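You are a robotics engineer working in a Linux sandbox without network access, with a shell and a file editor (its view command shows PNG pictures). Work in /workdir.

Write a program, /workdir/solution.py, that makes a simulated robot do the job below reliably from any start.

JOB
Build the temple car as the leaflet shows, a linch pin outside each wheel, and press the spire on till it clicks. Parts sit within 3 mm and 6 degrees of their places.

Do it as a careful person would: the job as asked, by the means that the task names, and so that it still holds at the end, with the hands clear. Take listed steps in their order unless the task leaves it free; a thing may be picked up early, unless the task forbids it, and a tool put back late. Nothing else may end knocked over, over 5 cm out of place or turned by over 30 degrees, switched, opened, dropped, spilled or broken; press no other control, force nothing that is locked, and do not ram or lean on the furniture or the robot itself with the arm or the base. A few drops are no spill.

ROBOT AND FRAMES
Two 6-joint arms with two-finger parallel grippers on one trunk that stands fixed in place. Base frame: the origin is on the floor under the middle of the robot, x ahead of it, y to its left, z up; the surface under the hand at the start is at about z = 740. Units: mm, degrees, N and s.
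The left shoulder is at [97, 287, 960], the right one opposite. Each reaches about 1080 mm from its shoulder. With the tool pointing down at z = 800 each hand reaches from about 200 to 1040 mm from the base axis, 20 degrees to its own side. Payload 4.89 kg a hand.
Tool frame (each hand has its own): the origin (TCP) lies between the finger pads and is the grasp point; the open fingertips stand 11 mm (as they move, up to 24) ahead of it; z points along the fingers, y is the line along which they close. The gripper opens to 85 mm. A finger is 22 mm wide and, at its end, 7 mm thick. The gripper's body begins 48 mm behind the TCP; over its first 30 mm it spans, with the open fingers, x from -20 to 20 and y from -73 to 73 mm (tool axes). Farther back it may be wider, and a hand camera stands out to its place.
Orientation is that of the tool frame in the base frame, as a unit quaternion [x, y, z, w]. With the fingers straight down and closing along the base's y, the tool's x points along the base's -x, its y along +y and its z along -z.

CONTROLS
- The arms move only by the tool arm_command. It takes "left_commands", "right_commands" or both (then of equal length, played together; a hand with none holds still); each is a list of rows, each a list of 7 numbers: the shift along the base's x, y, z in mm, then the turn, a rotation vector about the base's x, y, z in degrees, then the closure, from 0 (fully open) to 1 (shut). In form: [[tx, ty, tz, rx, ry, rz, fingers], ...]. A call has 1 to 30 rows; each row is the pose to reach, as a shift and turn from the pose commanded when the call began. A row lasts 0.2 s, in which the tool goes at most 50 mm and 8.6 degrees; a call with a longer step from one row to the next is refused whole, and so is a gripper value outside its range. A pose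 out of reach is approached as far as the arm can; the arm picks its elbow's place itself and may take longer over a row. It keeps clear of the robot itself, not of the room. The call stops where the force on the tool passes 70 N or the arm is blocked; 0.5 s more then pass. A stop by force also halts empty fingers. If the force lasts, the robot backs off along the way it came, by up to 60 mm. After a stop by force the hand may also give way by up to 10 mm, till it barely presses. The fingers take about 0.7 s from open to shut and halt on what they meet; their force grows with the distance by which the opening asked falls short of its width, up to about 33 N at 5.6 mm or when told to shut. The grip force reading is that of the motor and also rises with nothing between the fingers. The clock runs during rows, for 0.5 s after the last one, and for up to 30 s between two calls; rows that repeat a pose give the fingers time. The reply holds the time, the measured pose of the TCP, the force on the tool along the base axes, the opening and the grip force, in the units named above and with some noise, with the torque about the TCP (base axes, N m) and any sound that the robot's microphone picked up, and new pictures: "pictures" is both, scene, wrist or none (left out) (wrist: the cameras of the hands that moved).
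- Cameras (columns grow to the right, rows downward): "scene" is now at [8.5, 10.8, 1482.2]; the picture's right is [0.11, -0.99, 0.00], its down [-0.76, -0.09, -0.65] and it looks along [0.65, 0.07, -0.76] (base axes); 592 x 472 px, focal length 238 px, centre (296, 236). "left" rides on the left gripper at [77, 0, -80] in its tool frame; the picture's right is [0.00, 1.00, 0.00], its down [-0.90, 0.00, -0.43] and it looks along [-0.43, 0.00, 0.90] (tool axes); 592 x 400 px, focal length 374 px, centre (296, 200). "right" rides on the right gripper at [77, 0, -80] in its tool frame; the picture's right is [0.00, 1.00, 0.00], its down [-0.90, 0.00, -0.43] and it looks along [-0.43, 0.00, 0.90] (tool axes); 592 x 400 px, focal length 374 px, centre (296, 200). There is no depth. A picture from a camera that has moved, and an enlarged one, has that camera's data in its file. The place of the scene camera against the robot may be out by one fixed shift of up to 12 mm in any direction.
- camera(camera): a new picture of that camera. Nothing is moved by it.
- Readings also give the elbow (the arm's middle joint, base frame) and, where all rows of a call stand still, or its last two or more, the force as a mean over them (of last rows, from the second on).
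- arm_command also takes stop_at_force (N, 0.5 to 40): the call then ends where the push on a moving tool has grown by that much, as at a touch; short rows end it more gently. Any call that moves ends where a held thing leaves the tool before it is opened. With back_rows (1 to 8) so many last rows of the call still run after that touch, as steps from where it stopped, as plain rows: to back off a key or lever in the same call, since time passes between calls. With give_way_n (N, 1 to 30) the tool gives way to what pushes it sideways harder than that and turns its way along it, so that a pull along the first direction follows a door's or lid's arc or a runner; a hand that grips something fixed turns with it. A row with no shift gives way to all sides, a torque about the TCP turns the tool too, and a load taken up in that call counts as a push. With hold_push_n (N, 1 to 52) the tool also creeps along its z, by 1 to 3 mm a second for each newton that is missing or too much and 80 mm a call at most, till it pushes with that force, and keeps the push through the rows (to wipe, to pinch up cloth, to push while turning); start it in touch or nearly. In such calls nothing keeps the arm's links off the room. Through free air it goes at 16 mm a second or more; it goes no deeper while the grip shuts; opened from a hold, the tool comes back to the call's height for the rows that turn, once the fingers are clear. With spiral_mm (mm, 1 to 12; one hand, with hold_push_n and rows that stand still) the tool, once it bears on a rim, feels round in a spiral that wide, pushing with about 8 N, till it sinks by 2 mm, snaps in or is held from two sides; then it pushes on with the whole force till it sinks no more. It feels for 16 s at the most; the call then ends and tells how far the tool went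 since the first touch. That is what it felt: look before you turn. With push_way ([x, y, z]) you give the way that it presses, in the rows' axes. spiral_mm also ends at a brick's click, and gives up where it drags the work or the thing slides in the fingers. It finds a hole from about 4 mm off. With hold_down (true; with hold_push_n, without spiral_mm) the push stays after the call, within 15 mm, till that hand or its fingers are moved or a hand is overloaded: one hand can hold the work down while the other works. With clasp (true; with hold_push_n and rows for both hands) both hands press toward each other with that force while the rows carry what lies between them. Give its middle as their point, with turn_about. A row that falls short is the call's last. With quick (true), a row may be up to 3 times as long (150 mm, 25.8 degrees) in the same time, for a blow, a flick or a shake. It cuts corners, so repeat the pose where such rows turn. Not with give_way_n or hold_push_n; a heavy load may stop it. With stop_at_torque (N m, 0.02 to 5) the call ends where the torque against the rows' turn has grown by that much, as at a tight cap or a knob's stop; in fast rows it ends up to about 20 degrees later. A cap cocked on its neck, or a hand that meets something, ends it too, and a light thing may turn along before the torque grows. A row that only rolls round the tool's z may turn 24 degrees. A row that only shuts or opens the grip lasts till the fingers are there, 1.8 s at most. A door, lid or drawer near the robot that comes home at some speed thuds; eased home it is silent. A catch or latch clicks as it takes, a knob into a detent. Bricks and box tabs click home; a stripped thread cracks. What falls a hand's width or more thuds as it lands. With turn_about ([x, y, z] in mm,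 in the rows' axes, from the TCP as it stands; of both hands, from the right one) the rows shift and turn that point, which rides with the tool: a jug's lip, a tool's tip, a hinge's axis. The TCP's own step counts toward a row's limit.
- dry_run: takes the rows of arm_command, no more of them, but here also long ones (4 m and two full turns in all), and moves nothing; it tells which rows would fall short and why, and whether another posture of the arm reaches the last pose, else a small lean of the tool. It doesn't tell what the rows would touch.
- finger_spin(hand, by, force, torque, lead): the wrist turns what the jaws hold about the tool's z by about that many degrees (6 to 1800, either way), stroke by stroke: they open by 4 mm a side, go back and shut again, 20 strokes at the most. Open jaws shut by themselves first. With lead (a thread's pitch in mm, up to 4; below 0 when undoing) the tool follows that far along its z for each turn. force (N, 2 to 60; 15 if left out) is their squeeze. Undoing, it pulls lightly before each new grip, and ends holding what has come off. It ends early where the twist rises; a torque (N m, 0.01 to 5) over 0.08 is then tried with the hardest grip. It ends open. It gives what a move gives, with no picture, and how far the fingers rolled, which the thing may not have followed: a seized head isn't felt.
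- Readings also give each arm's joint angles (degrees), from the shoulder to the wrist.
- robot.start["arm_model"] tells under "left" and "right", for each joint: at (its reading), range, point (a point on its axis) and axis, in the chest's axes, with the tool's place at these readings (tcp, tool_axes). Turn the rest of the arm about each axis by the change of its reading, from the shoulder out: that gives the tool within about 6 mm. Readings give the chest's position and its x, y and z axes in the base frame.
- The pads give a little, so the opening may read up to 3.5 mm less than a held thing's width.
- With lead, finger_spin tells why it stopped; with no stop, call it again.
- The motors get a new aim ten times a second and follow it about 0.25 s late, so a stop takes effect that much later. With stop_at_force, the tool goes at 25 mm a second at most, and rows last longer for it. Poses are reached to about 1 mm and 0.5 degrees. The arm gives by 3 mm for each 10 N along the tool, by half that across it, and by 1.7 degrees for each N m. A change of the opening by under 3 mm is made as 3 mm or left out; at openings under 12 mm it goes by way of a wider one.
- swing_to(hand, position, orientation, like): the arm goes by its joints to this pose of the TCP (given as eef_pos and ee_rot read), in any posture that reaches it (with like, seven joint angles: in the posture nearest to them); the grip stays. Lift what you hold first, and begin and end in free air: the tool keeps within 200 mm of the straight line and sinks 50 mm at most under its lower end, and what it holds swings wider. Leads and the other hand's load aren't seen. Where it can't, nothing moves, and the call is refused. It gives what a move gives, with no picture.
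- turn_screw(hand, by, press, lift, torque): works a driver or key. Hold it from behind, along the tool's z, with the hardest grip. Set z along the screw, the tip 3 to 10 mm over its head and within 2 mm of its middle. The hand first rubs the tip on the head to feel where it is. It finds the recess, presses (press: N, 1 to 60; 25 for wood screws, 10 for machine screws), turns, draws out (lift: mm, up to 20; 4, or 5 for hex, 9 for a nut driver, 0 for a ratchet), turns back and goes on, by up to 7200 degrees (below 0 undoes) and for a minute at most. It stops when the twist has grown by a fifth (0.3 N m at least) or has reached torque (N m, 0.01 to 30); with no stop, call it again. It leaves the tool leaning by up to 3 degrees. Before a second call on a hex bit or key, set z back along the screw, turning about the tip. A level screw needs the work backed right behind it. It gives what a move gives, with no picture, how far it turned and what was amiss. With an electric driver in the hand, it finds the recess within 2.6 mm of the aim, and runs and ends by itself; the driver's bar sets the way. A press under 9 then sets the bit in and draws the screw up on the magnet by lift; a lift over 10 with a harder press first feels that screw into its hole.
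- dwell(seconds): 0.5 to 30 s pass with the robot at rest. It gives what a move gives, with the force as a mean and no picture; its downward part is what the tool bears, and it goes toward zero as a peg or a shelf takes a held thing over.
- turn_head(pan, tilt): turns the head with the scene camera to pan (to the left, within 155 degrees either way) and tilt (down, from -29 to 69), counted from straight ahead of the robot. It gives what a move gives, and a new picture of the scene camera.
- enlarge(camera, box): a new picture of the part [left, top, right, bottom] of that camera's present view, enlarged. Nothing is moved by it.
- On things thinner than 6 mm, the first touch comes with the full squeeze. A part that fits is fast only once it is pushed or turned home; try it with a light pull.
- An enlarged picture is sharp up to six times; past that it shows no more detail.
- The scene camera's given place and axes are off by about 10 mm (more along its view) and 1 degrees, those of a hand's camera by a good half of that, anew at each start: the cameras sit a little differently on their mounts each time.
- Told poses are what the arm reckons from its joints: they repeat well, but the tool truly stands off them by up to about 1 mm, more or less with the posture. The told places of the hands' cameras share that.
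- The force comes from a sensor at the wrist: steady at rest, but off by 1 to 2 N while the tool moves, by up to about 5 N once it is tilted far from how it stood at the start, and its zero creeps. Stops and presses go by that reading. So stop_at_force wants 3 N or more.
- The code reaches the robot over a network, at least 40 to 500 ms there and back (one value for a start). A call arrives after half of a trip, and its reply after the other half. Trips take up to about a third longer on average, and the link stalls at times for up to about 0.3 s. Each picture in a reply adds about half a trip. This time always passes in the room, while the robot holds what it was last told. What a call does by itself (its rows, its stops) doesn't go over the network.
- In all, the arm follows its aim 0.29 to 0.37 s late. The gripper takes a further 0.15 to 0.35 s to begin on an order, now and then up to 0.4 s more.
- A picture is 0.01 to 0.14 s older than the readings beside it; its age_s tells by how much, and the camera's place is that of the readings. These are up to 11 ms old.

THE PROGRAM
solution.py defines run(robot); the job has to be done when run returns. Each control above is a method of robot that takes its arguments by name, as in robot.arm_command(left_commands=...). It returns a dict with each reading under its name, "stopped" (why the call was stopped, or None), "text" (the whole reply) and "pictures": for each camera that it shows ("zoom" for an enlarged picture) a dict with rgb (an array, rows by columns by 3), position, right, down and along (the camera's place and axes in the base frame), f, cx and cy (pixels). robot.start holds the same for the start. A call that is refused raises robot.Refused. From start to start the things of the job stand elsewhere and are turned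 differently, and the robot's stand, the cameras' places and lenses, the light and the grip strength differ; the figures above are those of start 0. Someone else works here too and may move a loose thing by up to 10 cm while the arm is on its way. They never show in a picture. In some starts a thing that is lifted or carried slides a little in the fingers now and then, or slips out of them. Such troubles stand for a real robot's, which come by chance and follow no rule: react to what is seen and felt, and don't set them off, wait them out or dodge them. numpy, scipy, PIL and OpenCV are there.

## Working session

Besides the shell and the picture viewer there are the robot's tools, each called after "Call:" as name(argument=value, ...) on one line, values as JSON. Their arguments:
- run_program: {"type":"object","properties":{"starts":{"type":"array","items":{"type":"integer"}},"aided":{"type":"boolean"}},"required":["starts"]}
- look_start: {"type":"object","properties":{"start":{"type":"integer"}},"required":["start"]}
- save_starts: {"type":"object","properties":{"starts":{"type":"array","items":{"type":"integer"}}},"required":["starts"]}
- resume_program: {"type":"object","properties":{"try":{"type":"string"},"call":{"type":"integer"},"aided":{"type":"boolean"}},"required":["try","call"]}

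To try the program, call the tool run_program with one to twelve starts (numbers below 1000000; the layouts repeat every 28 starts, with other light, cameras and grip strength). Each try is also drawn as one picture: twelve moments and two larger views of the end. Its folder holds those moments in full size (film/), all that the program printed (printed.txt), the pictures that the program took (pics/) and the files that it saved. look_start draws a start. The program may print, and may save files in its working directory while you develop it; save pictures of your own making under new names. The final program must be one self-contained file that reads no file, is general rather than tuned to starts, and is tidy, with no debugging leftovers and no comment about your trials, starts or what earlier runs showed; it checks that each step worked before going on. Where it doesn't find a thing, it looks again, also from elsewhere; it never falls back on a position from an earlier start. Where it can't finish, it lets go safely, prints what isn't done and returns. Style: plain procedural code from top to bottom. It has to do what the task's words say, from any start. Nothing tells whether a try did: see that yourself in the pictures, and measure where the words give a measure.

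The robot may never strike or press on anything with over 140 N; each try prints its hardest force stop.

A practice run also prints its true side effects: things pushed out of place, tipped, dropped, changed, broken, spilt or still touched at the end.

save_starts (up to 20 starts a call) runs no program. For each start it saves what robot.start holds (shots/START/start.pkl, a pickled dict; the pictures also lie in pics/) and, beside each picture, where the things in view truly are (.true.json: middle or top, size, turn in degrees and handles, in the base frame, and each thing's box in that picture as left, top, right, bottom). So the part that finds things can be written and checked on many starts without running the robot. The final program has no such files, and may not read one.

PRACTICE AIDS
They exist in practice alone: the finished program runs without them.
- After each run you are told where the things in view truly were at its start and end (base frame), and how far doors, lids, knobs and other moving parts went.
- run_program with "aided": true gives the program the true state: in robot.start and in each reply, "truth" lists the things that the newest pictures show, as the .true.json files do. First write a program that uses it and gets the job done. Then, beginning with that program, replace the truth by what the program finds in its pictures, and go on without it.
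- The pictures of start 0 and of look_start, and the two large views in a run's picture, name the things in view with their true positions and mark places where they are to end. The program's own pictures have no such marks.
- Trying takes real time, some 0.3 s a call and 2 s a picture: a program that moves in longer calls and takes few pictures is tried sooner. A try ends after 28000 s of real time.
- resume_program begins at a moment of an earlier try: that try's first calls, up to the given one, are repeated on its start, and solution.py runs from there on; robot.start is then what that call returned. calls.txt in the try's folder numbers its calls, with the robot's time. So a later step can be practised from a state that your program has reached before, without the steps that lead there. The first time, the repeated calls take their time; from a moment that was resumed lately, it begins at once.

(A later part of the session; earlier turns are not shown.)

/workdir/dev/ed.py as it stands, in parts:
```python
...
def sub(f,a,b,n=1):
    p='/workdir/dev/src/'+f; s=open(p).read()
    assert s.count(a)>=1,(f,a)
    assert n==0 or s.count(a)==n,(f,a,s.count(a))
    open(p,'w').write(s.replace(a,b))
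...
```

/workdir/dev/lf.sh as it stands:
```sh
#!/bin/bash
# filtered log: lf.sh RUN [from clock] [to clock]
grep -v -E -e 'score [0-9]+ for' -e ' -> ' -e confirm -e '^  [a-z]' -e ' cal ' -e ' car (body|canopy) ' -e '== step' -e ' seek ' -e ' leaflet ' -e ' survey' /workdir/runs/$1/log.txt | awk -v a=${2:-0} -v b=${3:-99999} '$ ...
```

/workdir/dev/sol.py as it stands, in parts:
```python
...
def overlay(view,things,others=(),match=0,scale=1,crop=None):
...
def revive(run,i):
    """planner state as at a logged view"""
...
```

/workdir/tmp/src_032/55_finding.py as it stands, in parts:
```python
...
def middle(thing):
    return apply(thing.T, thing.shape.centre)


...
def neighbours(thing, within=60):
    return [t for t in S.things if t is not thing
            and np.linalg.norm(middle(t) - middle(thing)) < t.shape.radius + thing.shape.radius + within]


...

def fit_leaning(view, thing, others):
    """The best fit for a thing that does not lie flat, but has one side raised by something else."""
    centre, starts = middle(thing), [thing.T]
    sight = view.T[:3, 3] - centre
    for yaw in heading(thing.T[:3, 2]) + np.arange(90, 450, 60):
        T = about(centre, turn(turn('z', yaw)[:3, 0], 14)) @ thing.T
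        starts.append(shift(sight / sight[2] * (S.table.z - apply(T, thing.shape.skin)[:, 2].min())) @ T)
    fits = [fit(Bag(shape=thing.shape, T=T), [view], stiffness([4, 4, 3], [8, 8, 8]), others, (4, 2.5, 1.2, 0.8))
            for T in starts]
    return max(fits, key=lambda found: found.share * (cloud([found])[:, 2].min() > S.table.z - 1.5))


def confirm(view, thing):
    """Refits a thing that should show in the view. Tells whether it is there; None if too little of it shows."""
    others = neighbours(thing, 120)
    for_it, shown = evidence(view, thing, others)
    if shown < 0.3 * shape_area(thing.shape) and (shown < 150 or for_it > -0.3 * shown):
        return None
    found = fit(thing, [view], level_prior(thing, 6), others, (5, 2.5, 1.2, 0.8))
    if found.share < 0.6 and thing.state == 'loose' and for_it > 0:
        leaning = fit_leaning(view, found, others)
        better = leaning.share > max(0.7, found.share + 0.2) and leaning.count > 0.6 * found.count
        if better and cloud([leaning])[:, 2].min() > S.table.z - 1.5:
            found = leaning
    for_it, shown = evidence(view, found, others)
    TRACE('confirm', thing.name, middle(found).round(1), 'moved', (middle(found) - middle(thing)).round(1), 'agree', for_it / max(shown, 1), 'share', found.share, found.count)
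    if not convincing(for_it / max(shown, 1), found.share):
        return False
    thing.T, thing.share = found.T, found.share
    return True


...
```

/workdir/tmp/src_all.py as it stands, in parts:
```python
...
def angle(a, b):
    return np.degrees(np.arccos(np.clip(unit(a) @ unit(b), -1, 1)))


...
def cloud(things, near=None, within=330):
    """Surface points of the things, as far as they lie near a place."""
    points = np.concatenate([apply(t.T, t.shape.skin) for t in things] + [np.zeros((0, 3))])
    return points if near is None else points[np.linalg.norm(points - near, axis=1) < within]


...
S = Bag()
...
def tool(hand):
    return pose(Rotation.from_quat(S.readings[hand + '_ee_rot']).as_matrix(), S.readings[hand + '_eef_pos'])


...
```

Call:
run_program(starts=[143,145,148,149,150,151,152,153,168,169,174,175], aided=true)

```text
start 143: the program ran to its end; ended at 1242 s after 475 calls; force stops 0; side effects: none; picture: runs/032_start143/film.png
truly, at the start (base frame, mm): car body middle [673.0, 74.0, 779.0], turned 179.0 degrees; car wheel middle [525.0, 390.0, 768.0], turned -105.0 degrees; linch pin middle [729.0, -45.0, 746.0], turned 160.0 degrees; car pillar middle [530.0, 330.0, 787.0], turned -90.0 degrees; car wheel middle [790.0, 188.0, 768.0], turned -87.0 degrees; linch pin middle [540.0, 142.0, 746.0], turned -148.0 degrees; car pillar middle [590.0, 330.0, 787.0], turned -90.0 degrees; car wheel middle [770.0, -222.0, 768.0], turned -76.0 degrees; linch pin middle [676.0, -157.0, 746.0], turned -1.0 degrees; car pillar middle [530.0, -230.0, 787.0], turned -90.0 degrees; car wheel middle [674.0, -397.0, 768.0], turned 9.0 degrees; linch pin middle [634.0, -92.0, 746.0], turned -69.0 degrees; car pillar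 middle [590.0, -230.0, 787.0], turned -90.0 degrees; little brass urn middle [724.0, 245.0, 766.0], turned 48.0 degrees; car canopy middle [880.0, 424.0, 795.0], turned 7.0 degrees; green roof tier middle [803.0, -327.0, 752.0], turned 48.0 degrees
truly, at the end (base frame, mm): car body middle [595.0, 34.0, 779.0], turned 179.0 degrees; car wheel middle [651.0, -13.0, 771.0], turned 179.0 degrees; linch pin middle [519.0, -11.0, 777.0], turned 0.0 degrees; car pillar middle [565.0, 66.0, 853.0], turned -121.0 degrees; car wheel middle [651.0, 79.0, 771.0], turned 179.0 degrees; linch pin middle [519.0, 81.0, 777.0], turned 164.0 degrees; car wheel middle [538.0, 80.0, 771.0], turned -1.0 degrees; linch pin middle [669.0, -13.0, 777.0], turned 164.0 degrees; car pillar middle [563.0, 3.0, 853.0], turned -76.0 degrees; car wheel middle [537.0, -11.0, 771.0], turned 0.0 degrees; car pillar middle [626.0, 2.0, 853.0], turned -76.0 degrees; little brass urn middle [595.0, 34.0, 831.0], turned 30.0 degrees; car canopy middle [596.0, 34.0, 943.0], turned 0.0 degrees; green roof tier middle [597.0, 34.0, 927.0], turned 78.0 degrees; red roof tier middle [596.0, 34.0, 951.0], turned -83.0 degrees; yellow roof tier middle [597.0, 33.0, 975.0], turned 109.0 degrees
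The temple car is built and its spire has clicked.

start 145: the program ran to its end; ended at 1098 s after 490 calls; force stops 0; side effects: none; picture: runs/032_start145/film.png
truly, at the start (base frame, mm): car body middle [735.0, -25.0, 779.0], turned 10.0 degrees; car wheel middle [593.0, 168.0, 768.0], turned -35.0 degrees; linch pin middle [814.0, 227.0, 746.0], turned -92.0 degrees; car pillar middle [630.0, 230.0, 787.0], turned -90.0 degrees; car wheel middle [891.0, 217.0, 768.0], turned 21.0 degrees; linch pin middle [712.0, 285.0, 746.0], turned 47.0 degrees; car pillar middle [690.0, 230.0, 787.0], turned -90.0 degrees; car wheel middle [641.0, -208.0, 768.0], turned 106.0 degrees; linch pin middle [666.0, -385.0, 746.0], turned 119.0 degrees; car pillar middle [630.0, -330.0, 787.0], turned -90.0 degrees; car wheel middle [917.0, -487.0, 768.0], turned 58.0 degrees; linch pin middle [918.0, -391.0, 746.0], turned -163.0 degrees; car pillar middle [690.0, -330.0, 787.0], turned -90.0 degrees; little brass urn middle [598.0, -42.0, 765.0], turned 83.0 degrees; car canopy middle [925.0, 316.0, 795.0], turned 86.0 degrees; green roof tier middle [788.0, -352.0, 752.0], turned 136.0 degrees
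truly, at the end (base frame, mm): car body middle [734.0, -44.0, 779.0], turned -2.0 degrees; car pillar middle [702.0, -75.0, 853.0], turned -121.0 degrees; car wheel middle [676.0, -89.0, 771.0], turned 178.0 degrees; car wheel middle [679.0, 3.0, 771.0], turned -2.0 degrees; car pillar middle [704.0, -12.0, 853.0], turned -61.0 degrees; little brass urn middle [734.0, -44.0, 831.0], turned 65.0 degrees; car canopy middle [735.0, -44.0, 943.0], turned 88.0 degrees; green roof tier middle [735.0, -45.0, 927.0], turned 165.0 degrees; red roof tier middle [735.0, -44.0, 951.0], turned -117.0 degrees; yellow roof tier middle [735.0, -43.0, 975.0], turned -166.0 degrees; brass spire middle [735.0, -44.0, 1010.0], turned 58.0 degrees
The temple car is built and its spire has clicked.

start 148: the program ran to its end; ended at 1163 s after 476 calls; force stops 0; side effects: none; picture: runs/032_start148/film.png
truly, at the start (base frame, mm): car body middle [780.0, -57.0, 779.0], turned -92.0 degrees; car wheel middle [667.0, 154.0, 768.0], turned -166.0 degrees; linch pin middle [736.0, 348.0, 746.0], turned 94.0 degrees; car pillar middle [630.0, 230.0, 787.0], turned -90.0 degrees; car wheel middle [882.0, 93.0, 768.0], turned -119.0 degrees; linch pin middle [653.0, 36.0, 746.0], turned -67.0 degrees; car pillar middle [690.0, 230.0, 787.0], turned -90.0 degrees; car wheel middle [695.0, -386.0, 768.0], turned 139.0 degrees; linch pin middle [739.0, 98.0, 746.0], turned 173.0 degrees; car pillar middle [630.0, -330.0, 787.0], turned -90.0 degrees; car wheel middle [720.0, -205.0, 768.0], turned 25.0 degrees; linch pin middle [902.0, -143.0, 746.0], turned 13.0 degrees; car pillar middle [690.0, -330.0, 787.0], turned -90.0 degrees; little brass urn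 middle [655.0, -44.0, 765.0], turned 9.0 degrees; car canopy middle [843.0, 306.0, 795.0], turned 175.0 degrees; green roof tier middle [883.0, -437.0, 752.0], turned 87.0 degrees
truly, at the end (base frame, mm): car body middle [780.0, -57.0, 779.0], turned -92.0 degrees; car wheel middle [732.0, -112.0, 771.0], turned -92.0 degrees; linch pin middle [731.0, -131.0, 777.0], turned 178.0 degrees; car wheel middle [828.0, -2.0, 771.0], turned 88.0 degrees; car wheel middle [824.0, -115.0, 771.0], turned 88.0 degrees; linch pin middle [736.0, 20.0, 777.0], turned -3.0 degrees; car pillar middle [748.0, -87.0, 853.0], turned -62.0 degrees; car wheel middle [736.0, 1.0, 771.0], turned -92.0 degrees; car pillar middle [749.0, -24.0, 853.0], turned -47.0 degrees; little brass urn middle [779.0, -57.0, 831.0], turned 13.0 degrees; car canopy middle [781.0, -57.0, 943.0], turned 178.0 degrees; green roof tier middle [780.0, -58.0, 927.0], turned 117.0 degrees; red roof tier middle [780.0, -57.0, 951.0], turned -36.0 degrees; yellow roof tier middle [780.0, -57.0, 975.0], turned 97.0 degrees; brass spire middle [781.0, -57.0, 1010.0], turned 58.0 degrees
Setback: the fingers shut to 14 mm on the spire
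The temple car is built and its spire has clicked.

start 149: the program ran to its end; ended at 1257 s after 507 calls; force stops 0; side effects: none; picture: runs/032_start149/film.png
truly, at the start (base frame, mm): car body middle [757.0, -9.0, 779.0], turned 103.0 degrees; car wheel middle [830.0, 306.0, 768.0], turned -178.0 degrees; linch pin middle [815.0, 118.0, 746.0], turned 83.0 degrees; car pillar middle [580.0, 280.0, 787.0], turned -90.0 degrees; car wheel middle [691.0, 238.0, 768.0], turned -131.0 degrees; linch pin middle [739.0, 181.0, 746.0], turned 116.0 degrees; car pillar middle [640.0, 280.0, 787.0], turned -90.0 degrees; car wheel middle [752.0, -243.0, 768.0], turned 5.0 degrees; linch pin middle [685.0, -295.0, 746.0], turned 127.0 degrees; car pillar middle [580.0, -280.0, 787.0], turned -90.0 degrees; car wheel middle [755.0, -405.0, 768.0], turned -52.0 degrees; linch pin middle [619.0, -204.0, 747.0], turned 52.0 degrees; car pillar middle [640.0, -280.0, 787.0], turned -90.0 degrees; little brass urn middle [554.0, 110.0, 765.0], turned -177.0 degrees; car canopy middle [787.0, 421.0, 795.0], turned 51.0 degrees; green roof tier middle [607.0, -380.0, 752.0], turned 96.0 degrees
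truly, at the end (base frame, mm): car body middle [717.0, 10.0, 779.0], turned 103.0 degrees; car wheel middle [749.0, 75.0, 771.0], turned 103.0 degrees; car pillar middle [694.0, -27.0, 853.0], turned -123.0 degrees; linch pin middle [656.0, 75.0, 777.0], turned 13.0 degrees; car pillar middle [741.0, 47.0, 853.0], turned -107.0 degrees; car wheel middle [684.0, -55.0, 771.0], turned 103.0 degrees; linch pin middle [689.0, -74.0, 777.0], turned -18.0 degrees; car pillar middle [680.0, 34.0, 853.0], turned -78.0 degrees; car wheel middle [660.0, 55.0, 771.0], turned -78.0 degrees; linch pin middle [744.0, 94.0, 777.0], turned -3.0 degrees; little brass urn middle [717.0, 10.0, 831.0], turned 166.0 degrees; car canopy middle [717.0, 10.0, 943.0], turned 12.0 degrees; green roof tier middle [717.0, 11.0, 927.0], turned 135.0 degrees; red roof tier middle [717.0, 11.0, 951.0], turned 175.0 degrees; yellow roof tier middle [717.0, 10.0, 975.0], turned 102.0 degrees; brass spire middle [717.0, 10.0, 1010.0], turned -43.0 degrees
Setback: stopped in row 7 (right hand): the held thing left the tool; the commanded pose is now the measured one
Setback: stopped in row 7 (left hand): the held thing left the tool; the commanded pose is now the measured one
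The temple car is built and its spire has clicked.

start 150: the program ran to its end; ended at 1209 s after 484 calls; force stops 0; side effects: none; picture: runs/032_start150/film.png
truly, at the start (base frame, mm): car body middle [710.0, -21.0, 779.0], turned 80.0 degrees; car wheel middle [629.0, 345.0, 768.0], turned -27.0 degrees; linch pin middle [722.0, 313.0, 746.0], turned 142.0 degrees; car pillar middle [530.0, 230.0, 787.0], turned -90.0 degrees; car wheel middle [861.0, 212.0, 768.0], turned -130.0 degrees; linch pin middle [786.0, 137.0, 746.0], turned 77.0 degrees; car pillar middle [590.0, 230.0, 787.0], turned -90.0 degrees; car wheel middle [670.0, -172.0, 768.0], turned 14.0 degrees; linch pin middle [921.0, -335.0, 746.0], turned -150.0 degrees; car pillar middle [530.0, -330.0, 787.0], turned -90.0 degrees; car wheel middle [540.0, -29.0, 768.0], turned -91.0 degrees; linch pin middle [529.0, -77.0, 746.0], turned 135.0 degrees; car pillar middle [590.0, -330.0, 787.0], turned -90.0 degrees; little brass urn middle [714.0, 123.0, 765.0], turned -51.0 degrees; car canopy middle [827.0, 344.0, 795.0], turned 37.0 degrees; green roof tier middle [788.0, -448.0, 752.0], turned -3.0 degrees
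truly, at the end (base frame, mm): car body middle [710.0, -21.0, 779.0], turned 80.0 degrees; car wheel middle [765.0, 26.0, 771.0], turned -100.0 degrees; linch pin middle [743.0, -104.0, 777.0], turned 171.0 degrees; car wheel middle [746.0, -85.0, 771.0], turned 80.0 degrees; linch pin middle [651.0, -88.0, 777.0], turned 154.0 degrees; car pillar middle [674.0, -47.0, 853.0], turned -99.0 degrees; car wheel middle [655.0, -69.0, 771.0], turned 80.0 degrees; car pillar middle [685.0, 15.0, 853.0], turned -69.0 degrees; car wheel middle [674.0, 42.0, 771.0], turned -100.0 degrees; little brass urn middle [710.0, -22.0, 831.0], turned -160.0 degrees; car canopy middle [710.0, -21.0, 943.0], turned -10.0 degrees; green roof tier middle [710.0, -22.0, 927.0], turned 35.0 degrees; red roof tier middle [710.0, -21.0, 951.0], turned -12.0 degrees; yellow roof tier middle [710.0, -21.0, 975.0], turned 156.0 degrees; brass spire middle [710.0, -21.0, 1010.0], turned -144.0 degrees
Setback: stopped in row 6 (left hand): the held thing left the tool; the commanded pose is now the measured one
Setback: stopped in row 5 (right hand): the held thing left the tool; the commanded pose is now the measured one
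The temple car is built and its spire has clicked.

start 151: the program ran to its end; ended at 1298 s after 497 calls; force stops 0; side effects: none; picture: runs/032_start151/film.png
truly, at the start (base frame, mm): car body middle [664.0, -62.0, 779.0], turned 93.0 degrees; car wheel middle [793.0, 62.0, 768.0], turned 23.0 degrees; linch pin middle [734.0, -204.0, 746.0], turned 84.0 degrees; car pillar middle [580.0, 230.0, 787.0], turned -90.0 degrees; car wheel middle [617.0, 99.0, 768.0], turned -34.0 degrees; linch pin middle [637.0, 379.0, 746.0], turned -105.0 degrees; car pillar middle [640.0, 230.0, 787.0], turned -90.0 degrees; car wheel middle [770.0, -381.0, 768.0], turned -135.0 degrees; linch pin middle [590.0, -402.0, 746.0], turned -12.0 degrees; car pillar middle [580.0, -330.0, 787.0], turned -90.0 degrees; car wheel middle [644.0, -239.0, 769.0], turned 86.0 degrees; linch pin middle [805.0, -6.0, 746.0], turned 178.0 degrees; car pillar middle [640.0, -330.0, 787.0], turned -90.0 degrees; little brass urn middle [702.0, 76.0, 765.0], turned 159.0 degrees; car canopy middle [836.0, 306.0, 795.0], turned -14.0 degrees; green roof tier middle [743.0, -506.0, 752.0], turned -73.0 degrees
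truly, at the end (base frame, mm): car body middle [678.0, -76.0, 779.0], turned 70.0 degrees; car wheel middle [741.0, -38.0, 771.0], turned -110.0 degrees; linch pin middle [660.0, 12.0, 777.0], turned -5.0 degrees; car pillar middle [659.0, -36.0, 853.0], turned -110.0 degrees; car wheel middle [654.0, -7.0, 771.0], turned -110.0 degrees; linch pin middle [747.0, -20.0, 777.0], turned -71.0 degrees; car pillar middle [696.0, -115.0, 853.0], turned -110.0 degrees; car wheel middle [615.0, -112.0, 771.0], turned -110.0 degrees; car pillar middle [638.0, -94.0, 853.0], turned -80.0 degrees; car wheel middle [702.0, -144.0, 771.0], turned 70.0 degrees; linch pin middle [694.0, -163.0, 777.0], turned 145.0 degrees; car pillar middle [717.0, -56.0, 853.0], turned -65.0 degrees; little brass urn middle [678.0, -75.0, 831.0], turned 154.0 degrees; car canopy middle [677.0, -76.0, 943.0], turned -20.0 degrees; green roof tier middle [678.0, -76.0, 927.0], turned -35.0 degrees; red roof tier middle [677.0, -76.0, 951.0], turned -14.0 degrees
Setback: stopped in row 9 (left hand): the held thing left the tool; the commanded pose is now the measured one
Setback: stopped in row 6 (left hand): the held thing left the tool; the commanded pose is now the measured one
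Setback: stopped in row 7 (left hand): the held thing left the tool; the commanded pose is now the measured one
The temple car is built and its spire has clicked.

start 152: the program ran to its end; ended at 1126 s after 458 calls; force stops 0; side effects: none; picture: runs/032_start152/film.png
truly, at the start (base frame, mm): car body middle [706.0, -109.0, 779.0], turned -85.0 degrees; car wheel middle [603.0, 27.0, 768.0], turned -80.0 degrees; linch pin middle [784.0, 89.0, 746.0], turned 37.0 degrees; car pillar middle [530.0, 180.0, 787.0], turned -90.0 degrees; car wheel middle [737.0, 27.0, 768.0], turned 94.0 degrees; linch pin middle [539.0, 21.0, 746.0], turned 32.0 degrees; car pillar middle [590.0, 180.0, 787.0], turned -90.0 degrees; car wheel middle [644.0, -327.0, 768.0], turned 85.0 degrees; linch pin middle [764.0, -245.0, 746.0], turned -176.0 degrees; car pillar middle [530.0, -380.0, 787.0], turned -90.0 degrees; car wheel middle [533.0, -231.0, 768.0], turned -81.0 degrees; linch pin middle [584.0, -455.0, 746.0], turned 81.0 degrees; car pillar middle [590.0, -380.0, 787.0], turned -90.0 degrees; little brass urn middle [540.0, -171.0, 765.0], turned -6.0 degrees; car canopy middle [705.0, 283.0, 795.0], turned 175.0 degrees; green roof tier middle [779.0, -408.0, 752.0], turned 85.0 degrees
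truly, at the end (base frame, mm): car body middle [669.0, -129.0, 779.0], turned -86.0 degrees; car pillar middle [636.0, -100.0, 853.0], turned -101.0 degrees; car wheel middle [626.0, -188.0, 771.0], turned 94.0 degrees; linch pin middle [618.0, -57.0, 777.0], turned 91.0 degrees; car pillar middle [640.0, -162.0, 853.0], turned -116.0 degrees; car wheel middle [711.0, -69.0, 771.0], turned 94.0 degrees; linch pin middle [629.0, -208.0, 777.0], turned -162.0 degrees; car pillar middle [698.0, -95.0, 853.0], turned -56.0 degrees; car wheel middle [619.0, -76.0, 771.0], turned 94.0 degrees; linch pin middle [709.0, -50.0, 777.0], turned 94.0 degrees; little brass urn middle [669.0, -129.0, 831.0], turned -1.0 degrees; car canopy middle [669.0, -130.0, 943.0], turned -176.0 degrees; green roof tier middle [670.0, -130.0, 927.0], turned 121.0 degrees; red roof tier middle [670.0, -130.0, 951.0], turned -35.0 degrees; yellow roof tier middle [669.0, -129.0, 975.0], turned -157.0 degrees; brass spire middle [669.0, -130.0, 1010.0], turned -146.0 degrees
The temple car is built and its spire has clicked.

start 153: the program ran to its end; ended at 1150 s after 437 calls; force stops 0; side effects: none; picture: runs/032_start153/film.png
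truly, at the start (base frame, mm): car body middle [619.0, -16.0, 779.0], turned -92.0 degrees; car wheel middle [636.0, 177.0, 768.0], turned 167.0 degrees; linch pin middle [569.0, 431.0, 746.0], turned 120.0 degrees; car pillar middle [480.0, 280.0, 787.0], turned -90.0 degrees; car wheel middle [531.0, 157.0, 768.0], turned -100.0 degrees; car pillar middle [540.0, 280.0, 787.0], turned -90.0 degrees; car wheel middle [559.0, -344.0, 768.0], turned 106.0 degrees; car pillar middle [480.0, -280.0, 787.0], turned -90.0 degrees; car wheel middle [615.0, -469.0, 768.0], turned 61.0 degrees; linch pin middle [795.0, -402.0, 746.0], turned -31.0 degrees; car pillar middle [540.0, -280.0, 787.0], turned -90.0 degrees; little brass urn middle [664.0, 339.0, 765.0], turned -141.0 degrees; car canopy middle [838.0, 360.0, 795.0], turned 92.0 degrees; green roof tier middle [679.0, -328.0, 752.0], turned 152.0 degrees; red roof tier middle [494.0, 354.0, 752.0], turned -21.0 degrees; yellow roof tier middle [824.0, -277.0, 752.0], turned -68.0 degrees
truly, at the end (base frame, mm): car body middle [619.0, -16.0, 779.0], turned -92.0 degrees; car wheel middle [667.0, 38.0, 771.0], turned 88.0 degrees; linch pin middle [577.0, 61.0, 777.0], turned -1.0 degrees; car pillar middle [589.0, 15.0, 853.0], turned -107.0 degrees; car wheel middle [572.0, -71.0, 771.0], turned -92.0 degrees; linch pin middle [667.0, 58.0, 777.0], turned 13.0 degrees; car wheel middle [575.0, 42.0, 771.0], turned -92.0 degrees; linch pin middle [662.0, -94.0, 777.0], turned -90.0 degrees; car pillar middle [588.0, -47.0, 853.0], turned -77.0 degrees; car wheel middle [663.0, -74.0, 771.0], turned 88.0 degrees; car pillar middle [651.0, 13.0, 853.0], turned -77.0 degrees; little brass urn middle [619.0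, -17.0, 831.0], turned -172.0 degrees; car canopy middle [620.0, -17.0, 943.0], turned 88.0 degrees; green roof tier middle [620.0, -17.0, 927.0], turned 178.0 degrees; red roof tier middle [620.0, -17.0, 951.0], turned -53.0 degrees; yellow roof tier middle [620.0, -17.0, 975.0], turned -40.0 degrees
Setback: the fingers shut to 0 mm on the pin
The temple car is built and its spire has clicked.

start 168: the program ran to its end; ended at 1099 s after 480 calls; force stops 0; side effects: none; picture: runs/032_start168/film.png
truly, at the start (base frame, mm): car body middle [580.0, 43.0, 779.0], turned -176.0 degrees; car wheel middle [802.0, 184.0, 768.0], turned -12.0 degrees; linch pin middle [761.0, 5.0, 746.0], turned 79.0 degrees; car pillar middle [530.0, 280.0, 787.0], turned -90.0 degrees; car wheel middle [524.0, 353.0, 768.0], turned 70.0 degrees; linch pin middle [690.0, 182.0, 746.0], turned 90.0 degrees; car pillar middle [590.0, 280.0, 787.0], turned -90.0 degrees; car wheel middle [713.0, -99.0, 768.0], turned 6.0 degrees; linch pin middle [737.0, 74.0, 746.0], turned -85.0 degrees; car pillar middle [530.0, -280.0, 787.0], turned -90.0 degrees; car wheel middle [683.0, -389.0, 768.0], turned -53.0 degrees; linch pin middle [768.0, -247.0, 746.0], turned -3.0 degrees; car pillar middle [590.0, -280.0, 787.0], turned -90.0 degrees; little brass urn middle [663.0, -175.0, 765.0], turned 16.0 degrees; car canopy middle [832.0, 407.0, 795.0], turned -59.0 degrees; green roof tier middle [806.0, -343.0, 752.0], turned 169.0 degrees
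truly, at the end (base frame, mm): car body middle [637.0, 43.0, 779.0], turned -176.0 degrees; car wheel middle [578.0, 84.0, 771.0], turned 4.0 degrees; linch pin middle [565.0, -9.0, 777.0], turned 79.0 degrees; car pillar middle [671.0, 14.0, 853.0], turned -116.0 degrees; car wheel middle [584.0, -7.0, 771.0], turned 4.0 degrees; linch pin middle [716.0, 2.0, 777.0], turned -101.0 degrees; car pillar middle [604.0, 71.0, 853.0], turned -101.0 degrees; car wheel middle [697.0, 1.0, 771.0], turned -176.0 degrees; linch pin middle [559.0, 83.0, 777.0], turned 109.0 degrees; car pillar middle [609.0, 10.0, 853.0], turned -71.0 degrees; little brass urn middle [638.0, 43.0, 831.0], turned 35.0 degrees; car canopy middle [638.0, 43.0, 943.0], turned -85.0 degrees; green roof tier middle [639.0, 43.0, 927.0], turned -156.0 degrees; red roof tier middle [638.0, 42.0, 951.0], turned -114.0 degrees; yellow roof tier middle [638.0, 43.0, 975.0], turned 103.0 degrees; brass spire middle [638.0, 43.0, 1010.0], turned -101.0 degrees
The temple car is built and its spire has clicked.

start 169: the program ran to its end; ended at 1067 s after 455 calls; force stops 0; side effects: none; picture: runs/032_start169/film.png
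truly, at the start (base frame, mm): car body middle [669.0, 11.0, 779.0], turned -92.0 degrees; car wheel middle [656.0, 377.0, 768.0], turned -11.0 degrees; linch pin middle [631.0, -108.0, 746.0], turned 111.0 degrees; car pillar middle [530.0, 280.0, 787.0], turned -90.0 degrees; car wheel middle [696.0, 188.0, 768.0], turned -80.0 degrees; car pillar middle [590.0, 280.0, 787.0], turned -90.0 degrees; car wheel middle [539.0, -131.0, 768.0], turned -118.0 degrees; linch pin middle [650.0, -284.0, 746.0], turned -43.0 degrees; car pillar middle [530.0, -280.0, 787.0], turned -90.0 degrees; car wheel middle [489.0, 55.0, 768.0], turned 13.0 degrees; linch pin middle [824.0, 4.0, 746.0], turned -28.0 degrees; car pillar middle [590.0, -280.0, 787.0], turned -90.0 degrees; little brass urn middle [818.0, 171.0, 765.0], turned -13.0 degrees; car canopy middle [802.0, 410.0, 795.0], turned -88.0 degrees; green roof tier middle [611.0, -427.0, 752.0], turned -105.0 degrees; red roof tier middle [554.0, 479.0, 752.0], turned -18.0 degrees
truly, at the end (base frame, mm): car body middle [696.0, 36.0, 779.0], turned -91.0 degrees; car wheel middle [743.0, 93.0, 771.0], turned -91.0 degrees; linch pin middle [648.0, -40.0, 777.0], turned 177.0 degrees; car pillar middle [727.0, 4.0, 853.0], turned -106.0 degrees; car wheel middle [649.0, -20.0, 771.0], turned -91.0 degrees; linch pin middle [740.0, -41.0, 777.0], turned 179.0 degrees; car pillar middle [666.0, 67.0, 853.0], turned -106.0 degrees; car wheel middle [651.0, 93.0, 771.0], turned -90.0 degrees; car pillar middle [665.0, 4.0, 853.0], turned -76.0 degrees; car wheel middle [741.0, -22.0, 771.0], turned 89.0 degrees; car pillar middle [728.0, 66.0, 853.0], turned -76.0 degrees; little brass urn middle [696.0, 35.0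, 831.0], turned -29.0 degrees; car canopy middle [697.0, 35.0, 943.0], turned 179.0 degrees; green roof tier middle [696.0, 35.0, 927.0], turned -62.0 degrees; red roof tier middle [697.0, 35.0, 951.0], turned -63.0 degrees; yellow roof tier middle [696.0, 35.0, 975.0], turned -20.0 degrees
The temple car is built and its spire has clicked.

start 174: the program ran to its end; ended at 1531 s after 610 calls; force stops 0; side effects: none; picture: runs/032_start174/film.png
truly, at the start (base frame, mm): car body middle [841.0, -94.0, 779.0], turned 13.0 degrees; car wheel middle [691.0, -140.0, 768.0], turned -127.0 degrees; linch pin middle [836.0, 47.0, 746.0], turned -152.0 degrees; car pillar middle [680.0, 180.0, 787.0], turned -90.0 degrees; car wheel middle [726.0, 96.0, 769.0], turned -58.0 degrees; linch pin middle [987.0, -7.0, 746.0], turned -47.0 degrees; car pillar middle [740.0, 180.0, 787.0], turned -90.0 degrees; car wheel middle [696.0, -606.0, 768.0], turned 122.0 degrees; linch pin middle [827.0, -334.0, 746.0], turned 117.0 degrees; car pillar middle [680.0, -380.0, 787.0], turned -90.0 degrees; car wheel middle [1007.0, -79.0, 768.0], turned -3.0 degrees; car pillar middle [740.0, -380.0, 787.0], turned -90.0 degrees; little brass urn middle [652.0, -42.0, 765.0], turned 113.0 degrees; car canopy middle [932.0, 225.0, 795.0], turned -95.0 degrees; green roof tier middle [960.0, -436.0, 752.0], turned -115.0 degrees; red roof tier middle [799.0, 321.0, 752.0], turned 90.0 degrees
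truly, at the end (base frame, mm): car body middle [801.0, -132.0, 779.0], turned -34.0 degrees; car pillar middle [758.0, -140.0, 853.0], turned -94.0 degrees; car wheel middle [779.0, -62.0, 771.0], turned -34.0 degrees; car wheel middle [728.0, -139.0, 771.0], turned 146.0 degrees; car pillar middle [792.0, -89.0, 853.0], turned -64.0 degrees; car pillar middle [809.0, -175.0, 853.0], turned -64.0 degrees; little brass urn middle [801.0, -131.0, 831.0], turned 86.0 degrees; car canopy middle [801.0, -131.0, 943.0], turned -124.0 degrees; green roof tier middle [801.0, -131.0, 927.0], turned -104.0 degrees; red roof tier middle [801.0, -131.0, 951.0], turned -108.0 degrees; yellow roof tier middle [801.0, -131.0, 975.0], turned -149.0 degrees; brass spire middle [801.0, -131.0, 1010.0], turned 55.0 degrees
Setback: stopped in row 7 (left hand): the held thing left the tool; the commanded pose is now the measured one
Setback: the urn does not go into its place
Setback: stopped in row 13 (right hand): the held thing left the tool; the commanded pose is now the measured one
The temple car is built and its spire has clicked.

start 175: the program ran to its end; ended at 1055 s after 457 calls; force stops 0; side effects: none; picture: runs/032_start175/film.png
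truly, at the start (base frame, mm): car body middle [702.0, -5.0, 779.0], turned 90.0 degrees; car wheel middle [487.0, -179.0, 768.0], turned -147.0 degrees; linch pin middle [633.0, 229.0, 746.0], turned 13.0 degrees; car pillar middle [530.0, 180.0, 787.0], turned -90.0 degrees; car wheel middle [827.0, 336.0, 768.0], turned 97.0 degrees; linch pin middle [589.0, 33.0, 746.0], turned -123.0 degrees; car pillar middle [590.0, 180.0, 787.0], turned -90.0 degrees; car wheel middle [534.0, -29.0, 768.0], turned -30.0 degrees; linch pin middle [746.0, -176.0, 746.0], turned 111.0 degrees; car pillar middle [530.0, -380.0, 787.0], turned -90.0 degrees; car wheel middle [610.0, -192.0, 768.0], turned -53.0 degrees; linch pin middle [704.0, -347.0, 746.0], turned 63.0 degrees; car pillar middle [590.0, -380.0, 787.0], turned -90.0 degrees; little brass urn middle [530.0, -248.0, 765.0], turned -21.0 degrees; car canopy middle [782.0, 214.0, 795.0], turned -30.0 degrees; green roof tier middle [532.0, -527.0, 752.0], turned 99.0 degrees
truly, at the end (base frame, mm): car body middle [662.0, -83.0, 779.0], turned 78.0 degrees; car wheel middle [695.0, -147.0, 771.0], turned -102.0 degrees; car pillar middle [626.0, -107.0, 853.0], turned -117.0 degrees; car wheel middle [629.0, -18.0, 771.0], turned 78.0 degrees; linch pin middle [602.0, -148.0, 777.0], turned 153.0 degrees; car pillar middle [639.0, -46.0, 853.0], turned -117.0 degrees; car wheel middle [719.0, -37.0, 771.0], turned -102.0 degrees; linch pin middle [692.0, -166.0, 777.0], turned 5.0 degrees; car wheel middle [606.0, -128.0, 771.0], turned 78.0 degrees; little brass urn middle [662.0, -82.0, 831.0], turned -2.0 degrees; car canopy middle [662.0, -83.0, 943.0], turned -12.0 degrees; green roof tier middle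 [662.0, -83.0, 927.0], turned 149.0 degrees; red roof tier middle [662.0, -83.0, 951.0], turned 162.0 degrees; yellow roof tier middle [662.0, -82.0, 975.0], turned 89.0 degrees; brass spire middle [662.0, -83.0, 1010.0], turned -57.0 degrees
The temple car is built and its spire has clicked.
```

```bash
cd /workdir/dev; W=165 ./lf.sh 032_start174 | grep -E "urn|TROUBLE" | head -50
```

```text
 723.0 c276 v93 TROUBLE stopped in row 7 (left hand): the held thing left the tool; the commanded pose is now the measured one 
 827.8 c320 v108 pick right urn [651. -42.5 765. ] mount gap 37.38 open 42.5 yaw -36.67 slant 9.4
 838.2 c324 v109 load right right urn share 0.39 88 moved [-0.48 -0.86 -0.48] [-0.34 -1.3 -0.13] w 31.5
 842.6 c326 v110 mount right urn 8 gap 4.15 yaw -48.9
 846.2 c328 v111 load right right urn share 0.48 88 moved [-0.3 -0.1 0.19] [-0.49 0.51 -0.12] w 31.5
 849.9 c329 v111 insert urn (0, 0) out 12.09 at [-0.3 0.5] F [0.2 0.4 0.8]
 854.1 c332 v112 mount right urn 8 gap 4.19 yaw -48.98
 857.8 c334 v113 load right right urn share 0.48 88 moved [-0.06 0.06 0.14] [-0.42 0.3 -0.08] w 31.5
 861.5 c335 v113 insert urn (0, 0) out 12.06 at [-0.2 0.35] F [-0.3 0.5 0.9]
 865.4 c337 v113 insert urn [1.5 0. ] out 12.56 at [1.63 0.13] F [0.1 0.5 1.5]
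 869.3 c339 v113 insert urn [1.06 1.06] out 12.46 at [0.97 1.13] F [-0.7 -0.4 0.9]
 873.3 c341 v113 insert urn [0. 1.5] out 11.66 at [-0.23 1.29] F [-0.4 -0.1 1.6]
 877.2 c343 v113 insert urn [-1.06 1.06] out 11.66 at [-0.56 1.44] F [ 0. -0.6 1.6]
 881.4 c345 v113 insert urn [-1.5 0. ] out 10.96 at [-1.31 -0.15] F [-0.4 -0.3 0.8]
 885.4 c347 v113 insert urn [-1.06 -1.06] out 11.06 at [-0.81 -0.9 ] F [-0.1 -0.1 1.5]
 889.4 c349 v113 insert urn [-0. -1.5] out 11.16 at [-0.11 -1.76] F [0.4 0.3 1.1]
 893.5 c351 v113 insert urn [ 1.06 -1.06] out 10.96 at [ 0.58 -0.81] F [ 0.3 -0.6 0.5]
 897.7 c354 v114 mount right urn 8 gap 4.17 yaw -49.07
 901.4 c356 v115 load right right urn share 0.28 83 moved [-0.25 0.09 -0.24] [-0.11 -1.08 -0.01] w 30.8
 905.7 c357 v115 insert urn [2.9 0. ] out 11.86 at [2.53 0.27] F [-0.8 -0.1 1.4]
 909.6 c359 v115 insert urn [2.51 1.45] out 11.66 at [2.44 1.65] F [ 0.3 -0.1 2.2]
 913.6 c361 v115 insert urn [1.45 2.51] out 11.36 at [2.15 2.19] F [-0.4 0.7 1.1]
 917.8 c363 v115 insert urn [0. 2.9] out 9.26 at [-0.36 2.82] F [1.1 0.8 0.8]
 922.1 c365 v115 insert urn [-1.45 2.51] out 9.46 at [-0.95 2.75] F [-0.6 -0.7 1.3]
 926.4 c367 v115 insert urn [-2.51 1.45] out 9.56 at [-2.58 2.14] F [ 0.1 -0.1 1.4]
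 930.6 c369 v115 insert urn [-2.9 0. ] out 9.85 at [-2.48 -0.11] F [1.2 0.4 1.3]
 935.0 c371 v115 insert urn [-2.51 -1.45] out 10.06 at [-2.3 -1.16] F [ 0.2 -0.2 1.1]
 939.0 c373 v115 insert urn [-1.45 -2.51] out 10.76 at [-1.39 -2.71] F [0.4 0.3 2.8]
 943.2 c375 v115 insert urn [-0. -2.9] out 10.56 at [-0.47 -2.1 ] F [0.3 0. 1. ]
 947.2 c377 v115 insert urn [ 1.45 -2.51] out 10.95 at [ 1.57 -2.57] F [-0.4 -0.5 1.4]
 951.2 c379 v115 insert urn [ 2.51 -1.45] out 11.46 at [ 2.52 -1.9 ] F [0.4 0.1 1.9]
 953.1 c380 v115 TROUBLE the urn does not go into its place 
 956.5 c381 v115 put down urn [ 774.44 -459.78 739.31]
 960.8 c383 v116 load right right urn share 0.32 88 moved [-0.28 0.37 0.31] [0.03 0.13 0. ] w 30.8
 980.7 c392 v119 pick right urn [ 768.3 -463.3 764.6] mount gap 28.13 open 42.5 yaw -119.85 slant 0.0
 991.8 c396 v120 load right right urn share 0.71 85 moved [ 0.34 0.28 -1. ] [ 0.08 0.22 -0. ] w 31.5
 997.0 c398 v121 mount right urn 8 gap 3.92 yaw -93.97
1000.7 c400 v122 load right right urn share 0.44 89 moved [-0.5 0.02 0.1 ] [-0.11 -1.03 -0.02] w 31.5
1005.2 c401 v122 insert urn (0, 0) out 0.79 at [0.62 0.58] F [0.2 0.9 1.2]
1009.7 c404 v123 seated urn 8 share 0.63 n 41 score 1.31 at [-0.95 -0.25 2.28] tilt 0.6
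1167.2 c472 v148 seated urn 8 share 0.72 n 103 score 1.32 at [-0.09 0.58 0.46] tilt 0.6
1379.1 c554 v178 TROUBLE stopped in row 13 (right hand): the held thing left the tool; the commanded pose is now the measured one 
```

```bash
cd /workdir/dev; export OMP_NUM_THREADS=1; grep -E "confirm urn" ../runs/032_start174/log.txt | cut -c1-150; grep -h -E "pick .* slant" ../runs/03[12]_start*/log.txt | awk '{s=$NF; if (s>0.5 && s!=5.0 && s!=12.0 && s!=15.0 && s!=25.0 && s!=28.0) print}' | cut -c1-150 | head -30
```

```text
 140.2 c47 v22 confirm urn [651.  -41.3 764.6] moved [-0.5  0.6 -0. ] agree 0.79 share 0.81 42
 827.8 c320 v108 confirm urn [651.  -42.5 765. ] moved [ 0.  -1.2  0.4] agree 0.74 share 0.78 37
 970.7 c388 v117 confirm urn [ 767.8 -462.9  764.6] moved [-7.4 -2.8 -0. ] agree 0.81 share 0.64 61
 980.7 c392 v119 confirm urn [ 768.3 -463.3  764.6] moved [ 0.4 -0.4 -0. ] agree 0.88 share 0.74 54
 879.1 c388 v143 pick left green tier [ 605.5 -228.3  762.2] mount gap 20.83 open 63 yaw -105.6 slant 2.15
 316.8 c131 v48 pick right wheel [ 652.1 -250.4  753.7] give gap 4.75 open 68.5 yaw -89.65 slant 14.89
1078.1 c455 v161 pick right spire [ 509.9 -228.2  752.9] give gap 6.21 open 33 yaw -130.06 slant 12.99
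 611.9 c262 v90 pick right urn [ 924.8 -180.5  766. ] mount gap 40.0 open 42.5 yaw -20.9 slant 6.79
1120.4 c444 v157 pick right spire [ 715.3 -212.5  752.8] spare gap 5.06 open 35 yaw -107.58 slant 10.0
 977.5 c397 v130 pick right urn [651.4 -42.2 765.4] mount gap 37.77 open 42.5 yaw -35.38 slant 6.11
1128.6 c467 v156 pick left pillar [691.  176.9 787.7] mount gap 40.0 open 26.8 yaw -70.12 slant 15.14
 609.2 c262 v90 pick right urn [ 910.5 -180.2  765.7] mount gap 31.62 open 42.5 yaw -13.59 slant 4.28
 990.6 c442 v153 pick left spire [ 715.1 -212.6  753. ] spare gap 15.59 open 35 yaw 75.99 slant 23.27
1083.4 c433 v152 pick left spire [ 702.4 -264.9  753. ] spare gap 22.2 open 35 yaw 9.64 slant 10.0
 827.8 c320 v108 pick right urn [651.  -42.5 765. ] mount gap 37.38 open 42.5 yaw -36.67 slant 9.4
```

```bash
cd /workdir/dev; export OMP_NUM_THREADS=1; cat > /tmp/a.py <<'EOF'
from ed import *
sub('55_finding.py', '''    if found.share < 0.6 and thing.state == 'loose' and for_it > 0:
        leaning = fit_leaning(view, found, others)
''', '''    if found.share < 0.6 and thing.state == 'loose' and for_it > 0 and gap_to(found, others) < 5:
        leaning = fit_leaning(view, found, others)
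''')
sub('55_finding.py', '''def fit_leaning(''', '''def gap_to(thing, others):
    return cKDTree(cloud([thing])).query(cloud(others), distance_upper_bound=10)[0].min(initial=10)


def fit_leaning(''')
EOF
python3 - < /tmp/a.py
grep -E "pick .* slant" ../runs/03[12]_start*/log.txt | awk '{s=$NF; if (s>0.5 && s!=5.0 && s!=10.0 && s!=12.0 && s!=15.0 && s!=25.0 && s!=28.0) print}' | sed -e 's/.*runs\///' -e 's/\/log.txt: */ /' | awk '{print $1, substr($4,2), $7}' > /tmp/cases.txt; echo "030_start121 144 green" >> /tmp/cases.txt
cat > /tmp/a.py <<'EOF'
from sol import *
for line in open('/tmp/cases.txt'):
    run,i,name=line.split(); v=revive(run,int(i))
    c=[t for t in S.things if t.name.startswith(name) and t.state=='loose']
    g=min(c,key=lambda t:np.linalg.norm(middle(t)-v.tool[:3,3]))
    t0=angle(g.T[:3,2],Z); r=confirm(v,g)
    tr=[(t['centre'],t['tilt']) for t in v.truth if name in t['name'] and np.linalg.norm(np.array(t['centre'])-middle(g))<20]
    print(run,i,name,r,middle(g).round(1),'tilt before %.1f now %.1f share %.2f gap %.1f'%(t0,angle(g.T[:3,2],Z),g.share,gap_to(g,neighbours(g,120))),tr)
EOF
python3 - < /tmp/a.py
```

```text
031_start141 143 green True [ 605.5 -228.3  762.2] tilt before 0.0 now 2.1 share 0.92 gap 0.2 [([606.0, -228.0, 763.0], 2)]
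031_start142 48 wheel True [ 652.1 -250.4  753.8] tilt before 0.0 now 14.9 share 0.87 gap 0.3 [([652.0, -250.0, 754.0], 77)]
031_start144 161 spire True [ 509.9 -228.2  752.9] tilt before 85.0 now 85.0 share 0.91 gap 0.8 []
031_start145 90 urn True [ 924.8 -180.5  766. ] tilt before 8.8 now 8.8 share 1.00 gap 10.0 [([925.0, -180.0, 765.0], 0)]
031_start146 130 urn True [649.  -40.5 765.1] tilt before 0.0 now 0.0 share 0.51 gap 10.0 [([652.0, -42.0, 765.0], 0)]
031_start146 156 pillar None [691.  176.9 787.7] tilt before 17.9 now 17.9 share 0.00 gap 0.6 [([691.0, 177.0, 788.0], 18)]
032_start145 90 urn True [ 909.6 -180.   765.5] tilt before 0.0 now 0.0 share 0.58 gap 10.0 [([910.0, -180.0, 765.0], 0)]
032_start145 153 spire True [ 715.1 -212.6  753. ] tilt before 85.0 now 85.0 share 0.82 gap 0.8 []
032_start174 108 urn True [648.6 -40.6 764.6] tilt before 0.0 now 0.0 share 0.53 gap 10.0 [([652.0, -42.0, 765.0], 0)]
030_start121 144 green True [ 616.  -261.4  762.5] tilt before 0.0 now 14.2 share 0.87 gap 5.5 [([616.0, -261.0, 763.0], 14)]
```

```bash
cd /workdir/dev; export OMP_NUM_THREADS=1; sed -i 's/and gap_to(found, others) < 5:/and gap_to(found, others) < 8:/' src/55_finding.py; cat > /tmp/a.py <<'EOF'
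from sol import *
ims=[]
for run,i in (('031_start146',130),('032_start174',108),('032_start145',90)):
    v=revive(run,i)
    g=[t for t in S.things if t.name=='urn'][0]
    ims.append(cv2.resize(overlay(v,[g],v.fingers,0,crop=(380,380)),(380,380)))
    r=confirm(v,g)
    ims.append(cv2.resize(overlay(v,[g],v.fingers,1.5,crop=(380,380)),(380,380)))
im=np.vstack([np.hstack(ims[0::2]),np.hstack(ims[1::2])])
cv2.imwrite('/workdir/tmp/v.png',im[...,::-1])
EOF
python3 - < /tmp/a.py; grep -n -B1 -A12 "urn" src/20_parts.py | head -80
```

```text
13-def tier_shape(rim, band, collar, colour):
14:    return solid([lathe((5.8, 0, colour), (rim, 0, CREAM), (rim, 3, CREAM), (band, 4.6, colour),
15-                        (collar, 13.4, colour), (collar, 17.2, CREAM), (collar, 20.3, colour),
16-                        (collar, TIER, colour), (5.8, TIER, HOLE), (5.8, 0, HOLE))])
17-
18-
19-def kit_shapes():
20-    axle = [(0, -AXLE_END, WOOD), (5, -AXLE_END, WOOD), (7, 2.5 - AXLE_END, WOOD),
21-            (7, AXLE_END - 2.5, WOOD), (5, AXLE_END, WOOD), (0, AXLE_END, WOOD)]
22-    wide = (-SIDE, SIDE)
23:    return {
24-        'body': solid(
25:            [lathe(*axle, place=shift(0, s * AXLE_OFFSET, AXLE_HEIGHT) @ turn('y', 90)) for s in (1, -1)],
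26-            [block(wide, (-81, 81), (66, DECK), RED), block(wide, (-74, 74), (54.5, 66), GOLD),
27-             block(wide, (-67, 67), (42.5, 54.5), GREEN), block(wide, (-60, 60), (18, 42.5), DARK),
28-             block((-40, 40), (-55, 55), (0, 18), DARK)],
29-            [spot((a * POST, b * POST, DECK), 5, HOLE) for a, b in CORNERS] + [spot((0, 0, DECK), 12.5, HOLE)]
30-            + [spot((a * PIN_PLACE, b * AXLE_OFFSET, AXLE_HEIGHT + 6.7), 3, HOLE) for a, b in CORNERS]),
31-        'wheel': solid([lathe(
32-            (7.6, -10, CREAM), (9, -11, GOLD), (11, -10, GOLD), (11, -6, GREEN), (16, -6, GOLD), (23, -6, RED),
33-            (28, -6, RED), (29, -5, RED), (29, 5, RED), (28, 6, RED), (23, 6, GOLD), (16, 6, GREEN),
34-            (11, 6, GOLD), (11, 10, GOLD), (9, 11, CREAM), (7.6, 10, HOLE), (7.6, -10, HOLE))]),
35-        'pin': solid([lathe((0, 0, WOOD), (1.2, 0, WOOD), (2.4, 3, WOOD), (2.4, 19, GREEN), (5, 19, GREEN),
36-                            (6, 20, GREEN), (6, 32, GREEN), (4, 35, GREEN), (0, 35, GREEN))]),
37:        'urn': solid([lathe((0, 0, GOLD), (9.5, 0, GOLD), (11.7, 2, GOLD), (11.7, 12, GOLD), (10, 13, GOLD),
38-                            (13.5, 17, GOLD), (16, 24, GOLD), (14, 31, GOLD), (7, 36, GOLD), (11, 39, GOLD),
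39-                            (6, 41, GOLD), (7, 44, GOLD), (1, 51, GOLD), (0, 51, GOLD))]),
40-        'pillar': solid([lathe(
41-            (0, 0, CREAM), (3, 0, CREAM), (4.5, 2, CREAM), (4.5, 10, GOLD), (8, 10, GOLD), (8, 16, GOLD),
42-            (6, 18.5, GOLD), (7.8, 22.3, GREEN), (6.2, 26.5, GREEN), (6.6, 38.2, GOLD), (7.8, 41.2, RED),
43-            (7.8, 49.2, GOLD), (6.6, 52.2, GREEN), (6.2, 63.5, GREEN), (7.8, 67.7, GOLD), (6, 71.5, GOLD),
44-            (8, 74, GOLD), (8, 80, RED), (4.5, 80, CREAM), (4.5, 88, CREAM), (3, 90, CREAM), (0, 90, CREAM))]),
45-        'canopy': solid(
46-            [lathe((25, 10, RED), (25, DRUM, RED), (5, DRUM, WOOD), (5, MAST - 3, WOOD), (3, MAST, WOOD),
47-                   (0, MAST, WOOD))],
48-            [block((-47, 47), (-47, 47), (0, 10), GOLD)],
49-            [spot((a * POST, b * POST, 10), 5.6, HOLE) for a, b in CORNERS]),
--
69-
70:# How each thing can rest on the table: the tilt of its z, and the range of turns in which it looks different.
71:RESTS = {'body': [(0, 180)], 'wheel': [(90, 180), (0, 0)], 'pin': [(90, 360)], 'urn': [(0, 0), (80.5, 360)],
72-         'pillar': [(0, 0), (90, 360)], 'canopy': [(0, 90)], 'green tier': [(0, 0)], 'red tier': [(0, 0)],
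73-         'yellow tier': [(0, 0)], 'spire': [(85, 360), (0, 0)],
74-         'pillar rack': [(0, 180)], 'pin rack': [(0, 180)], 'wheel rack': [(0, 180)]}
75-
76-# How things may also lie after a fall.
77-UPSETS = {'pin': [(180, 0)], 'canopy': [(113.5, 360)], 'green tier': [(180, 0)], 'red tier': [(180, 0)],
78-          'yellow tier': [(180, 0)]}
79-
80-
81-def grip(use, way, height, width, depth, offset=0):
82-    """A way to hold a part: at a height on its z, the fingertips `depth` past that place."""
83:    axes = {'top': turn('x', 180), 'bottom': np.eye(4), 'side': turn('y', -90), 'other side': turn('y', 90),
84:            'ends': turn('y', 90) @ turn('z', 90), 'other ends': turn('y', 90) @ turn('z', -90)}[way]
85:    return Bag(use=use, frame=shift(0, 0, height) @ axes, offset=offset, width=width, depth=depth, slant=37)
86-
87-
88-def rim_grip(width):
89:    """The way to hold a tier that lies upside down: aslant across its rim, so that the other hand can turn it over."""
90:    return Bag(use='give', frame=shift(0, 0, 1.5) @ turn('y', 55), offset=0, width=width, depth=8, slant=60)
91-
92-
93-def contact(held, lean):
94-    """The tool's axes, at the middle of the pads' touch, for a grip that leans by this much."""
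95:    return held.frame @ turn('y', lean) @ shift(held.offset, 0, 0)
96-
97-
98-def side_grips(use, heights, width, depth):
99:    return [grip(use, way, height, width, depth) for height in heights for way in ('side', 'other side')]
100-
101-
102-def end_grips(length, depth):
103:    return [grip('spare', way, length / 2, length, depth, offset)
104-            for offset in (0, 7, -7) for way in ('ends', 'other ends')]
105-
106-
107-# The first grip is the one for mounting; 'give' grips leave room for it; 'spare' ones only move the part.
108-GRIPS = {
109-    'wheel': [grip('mount', 'side', 0, 57.5, 8, 6.5), grip('give', 'top', 0, 57.5, 7),
110-              *side_grips('spare', (0, 10), 57.5, 5), grip('spare', 'ends', 0, 12, -13)],
```

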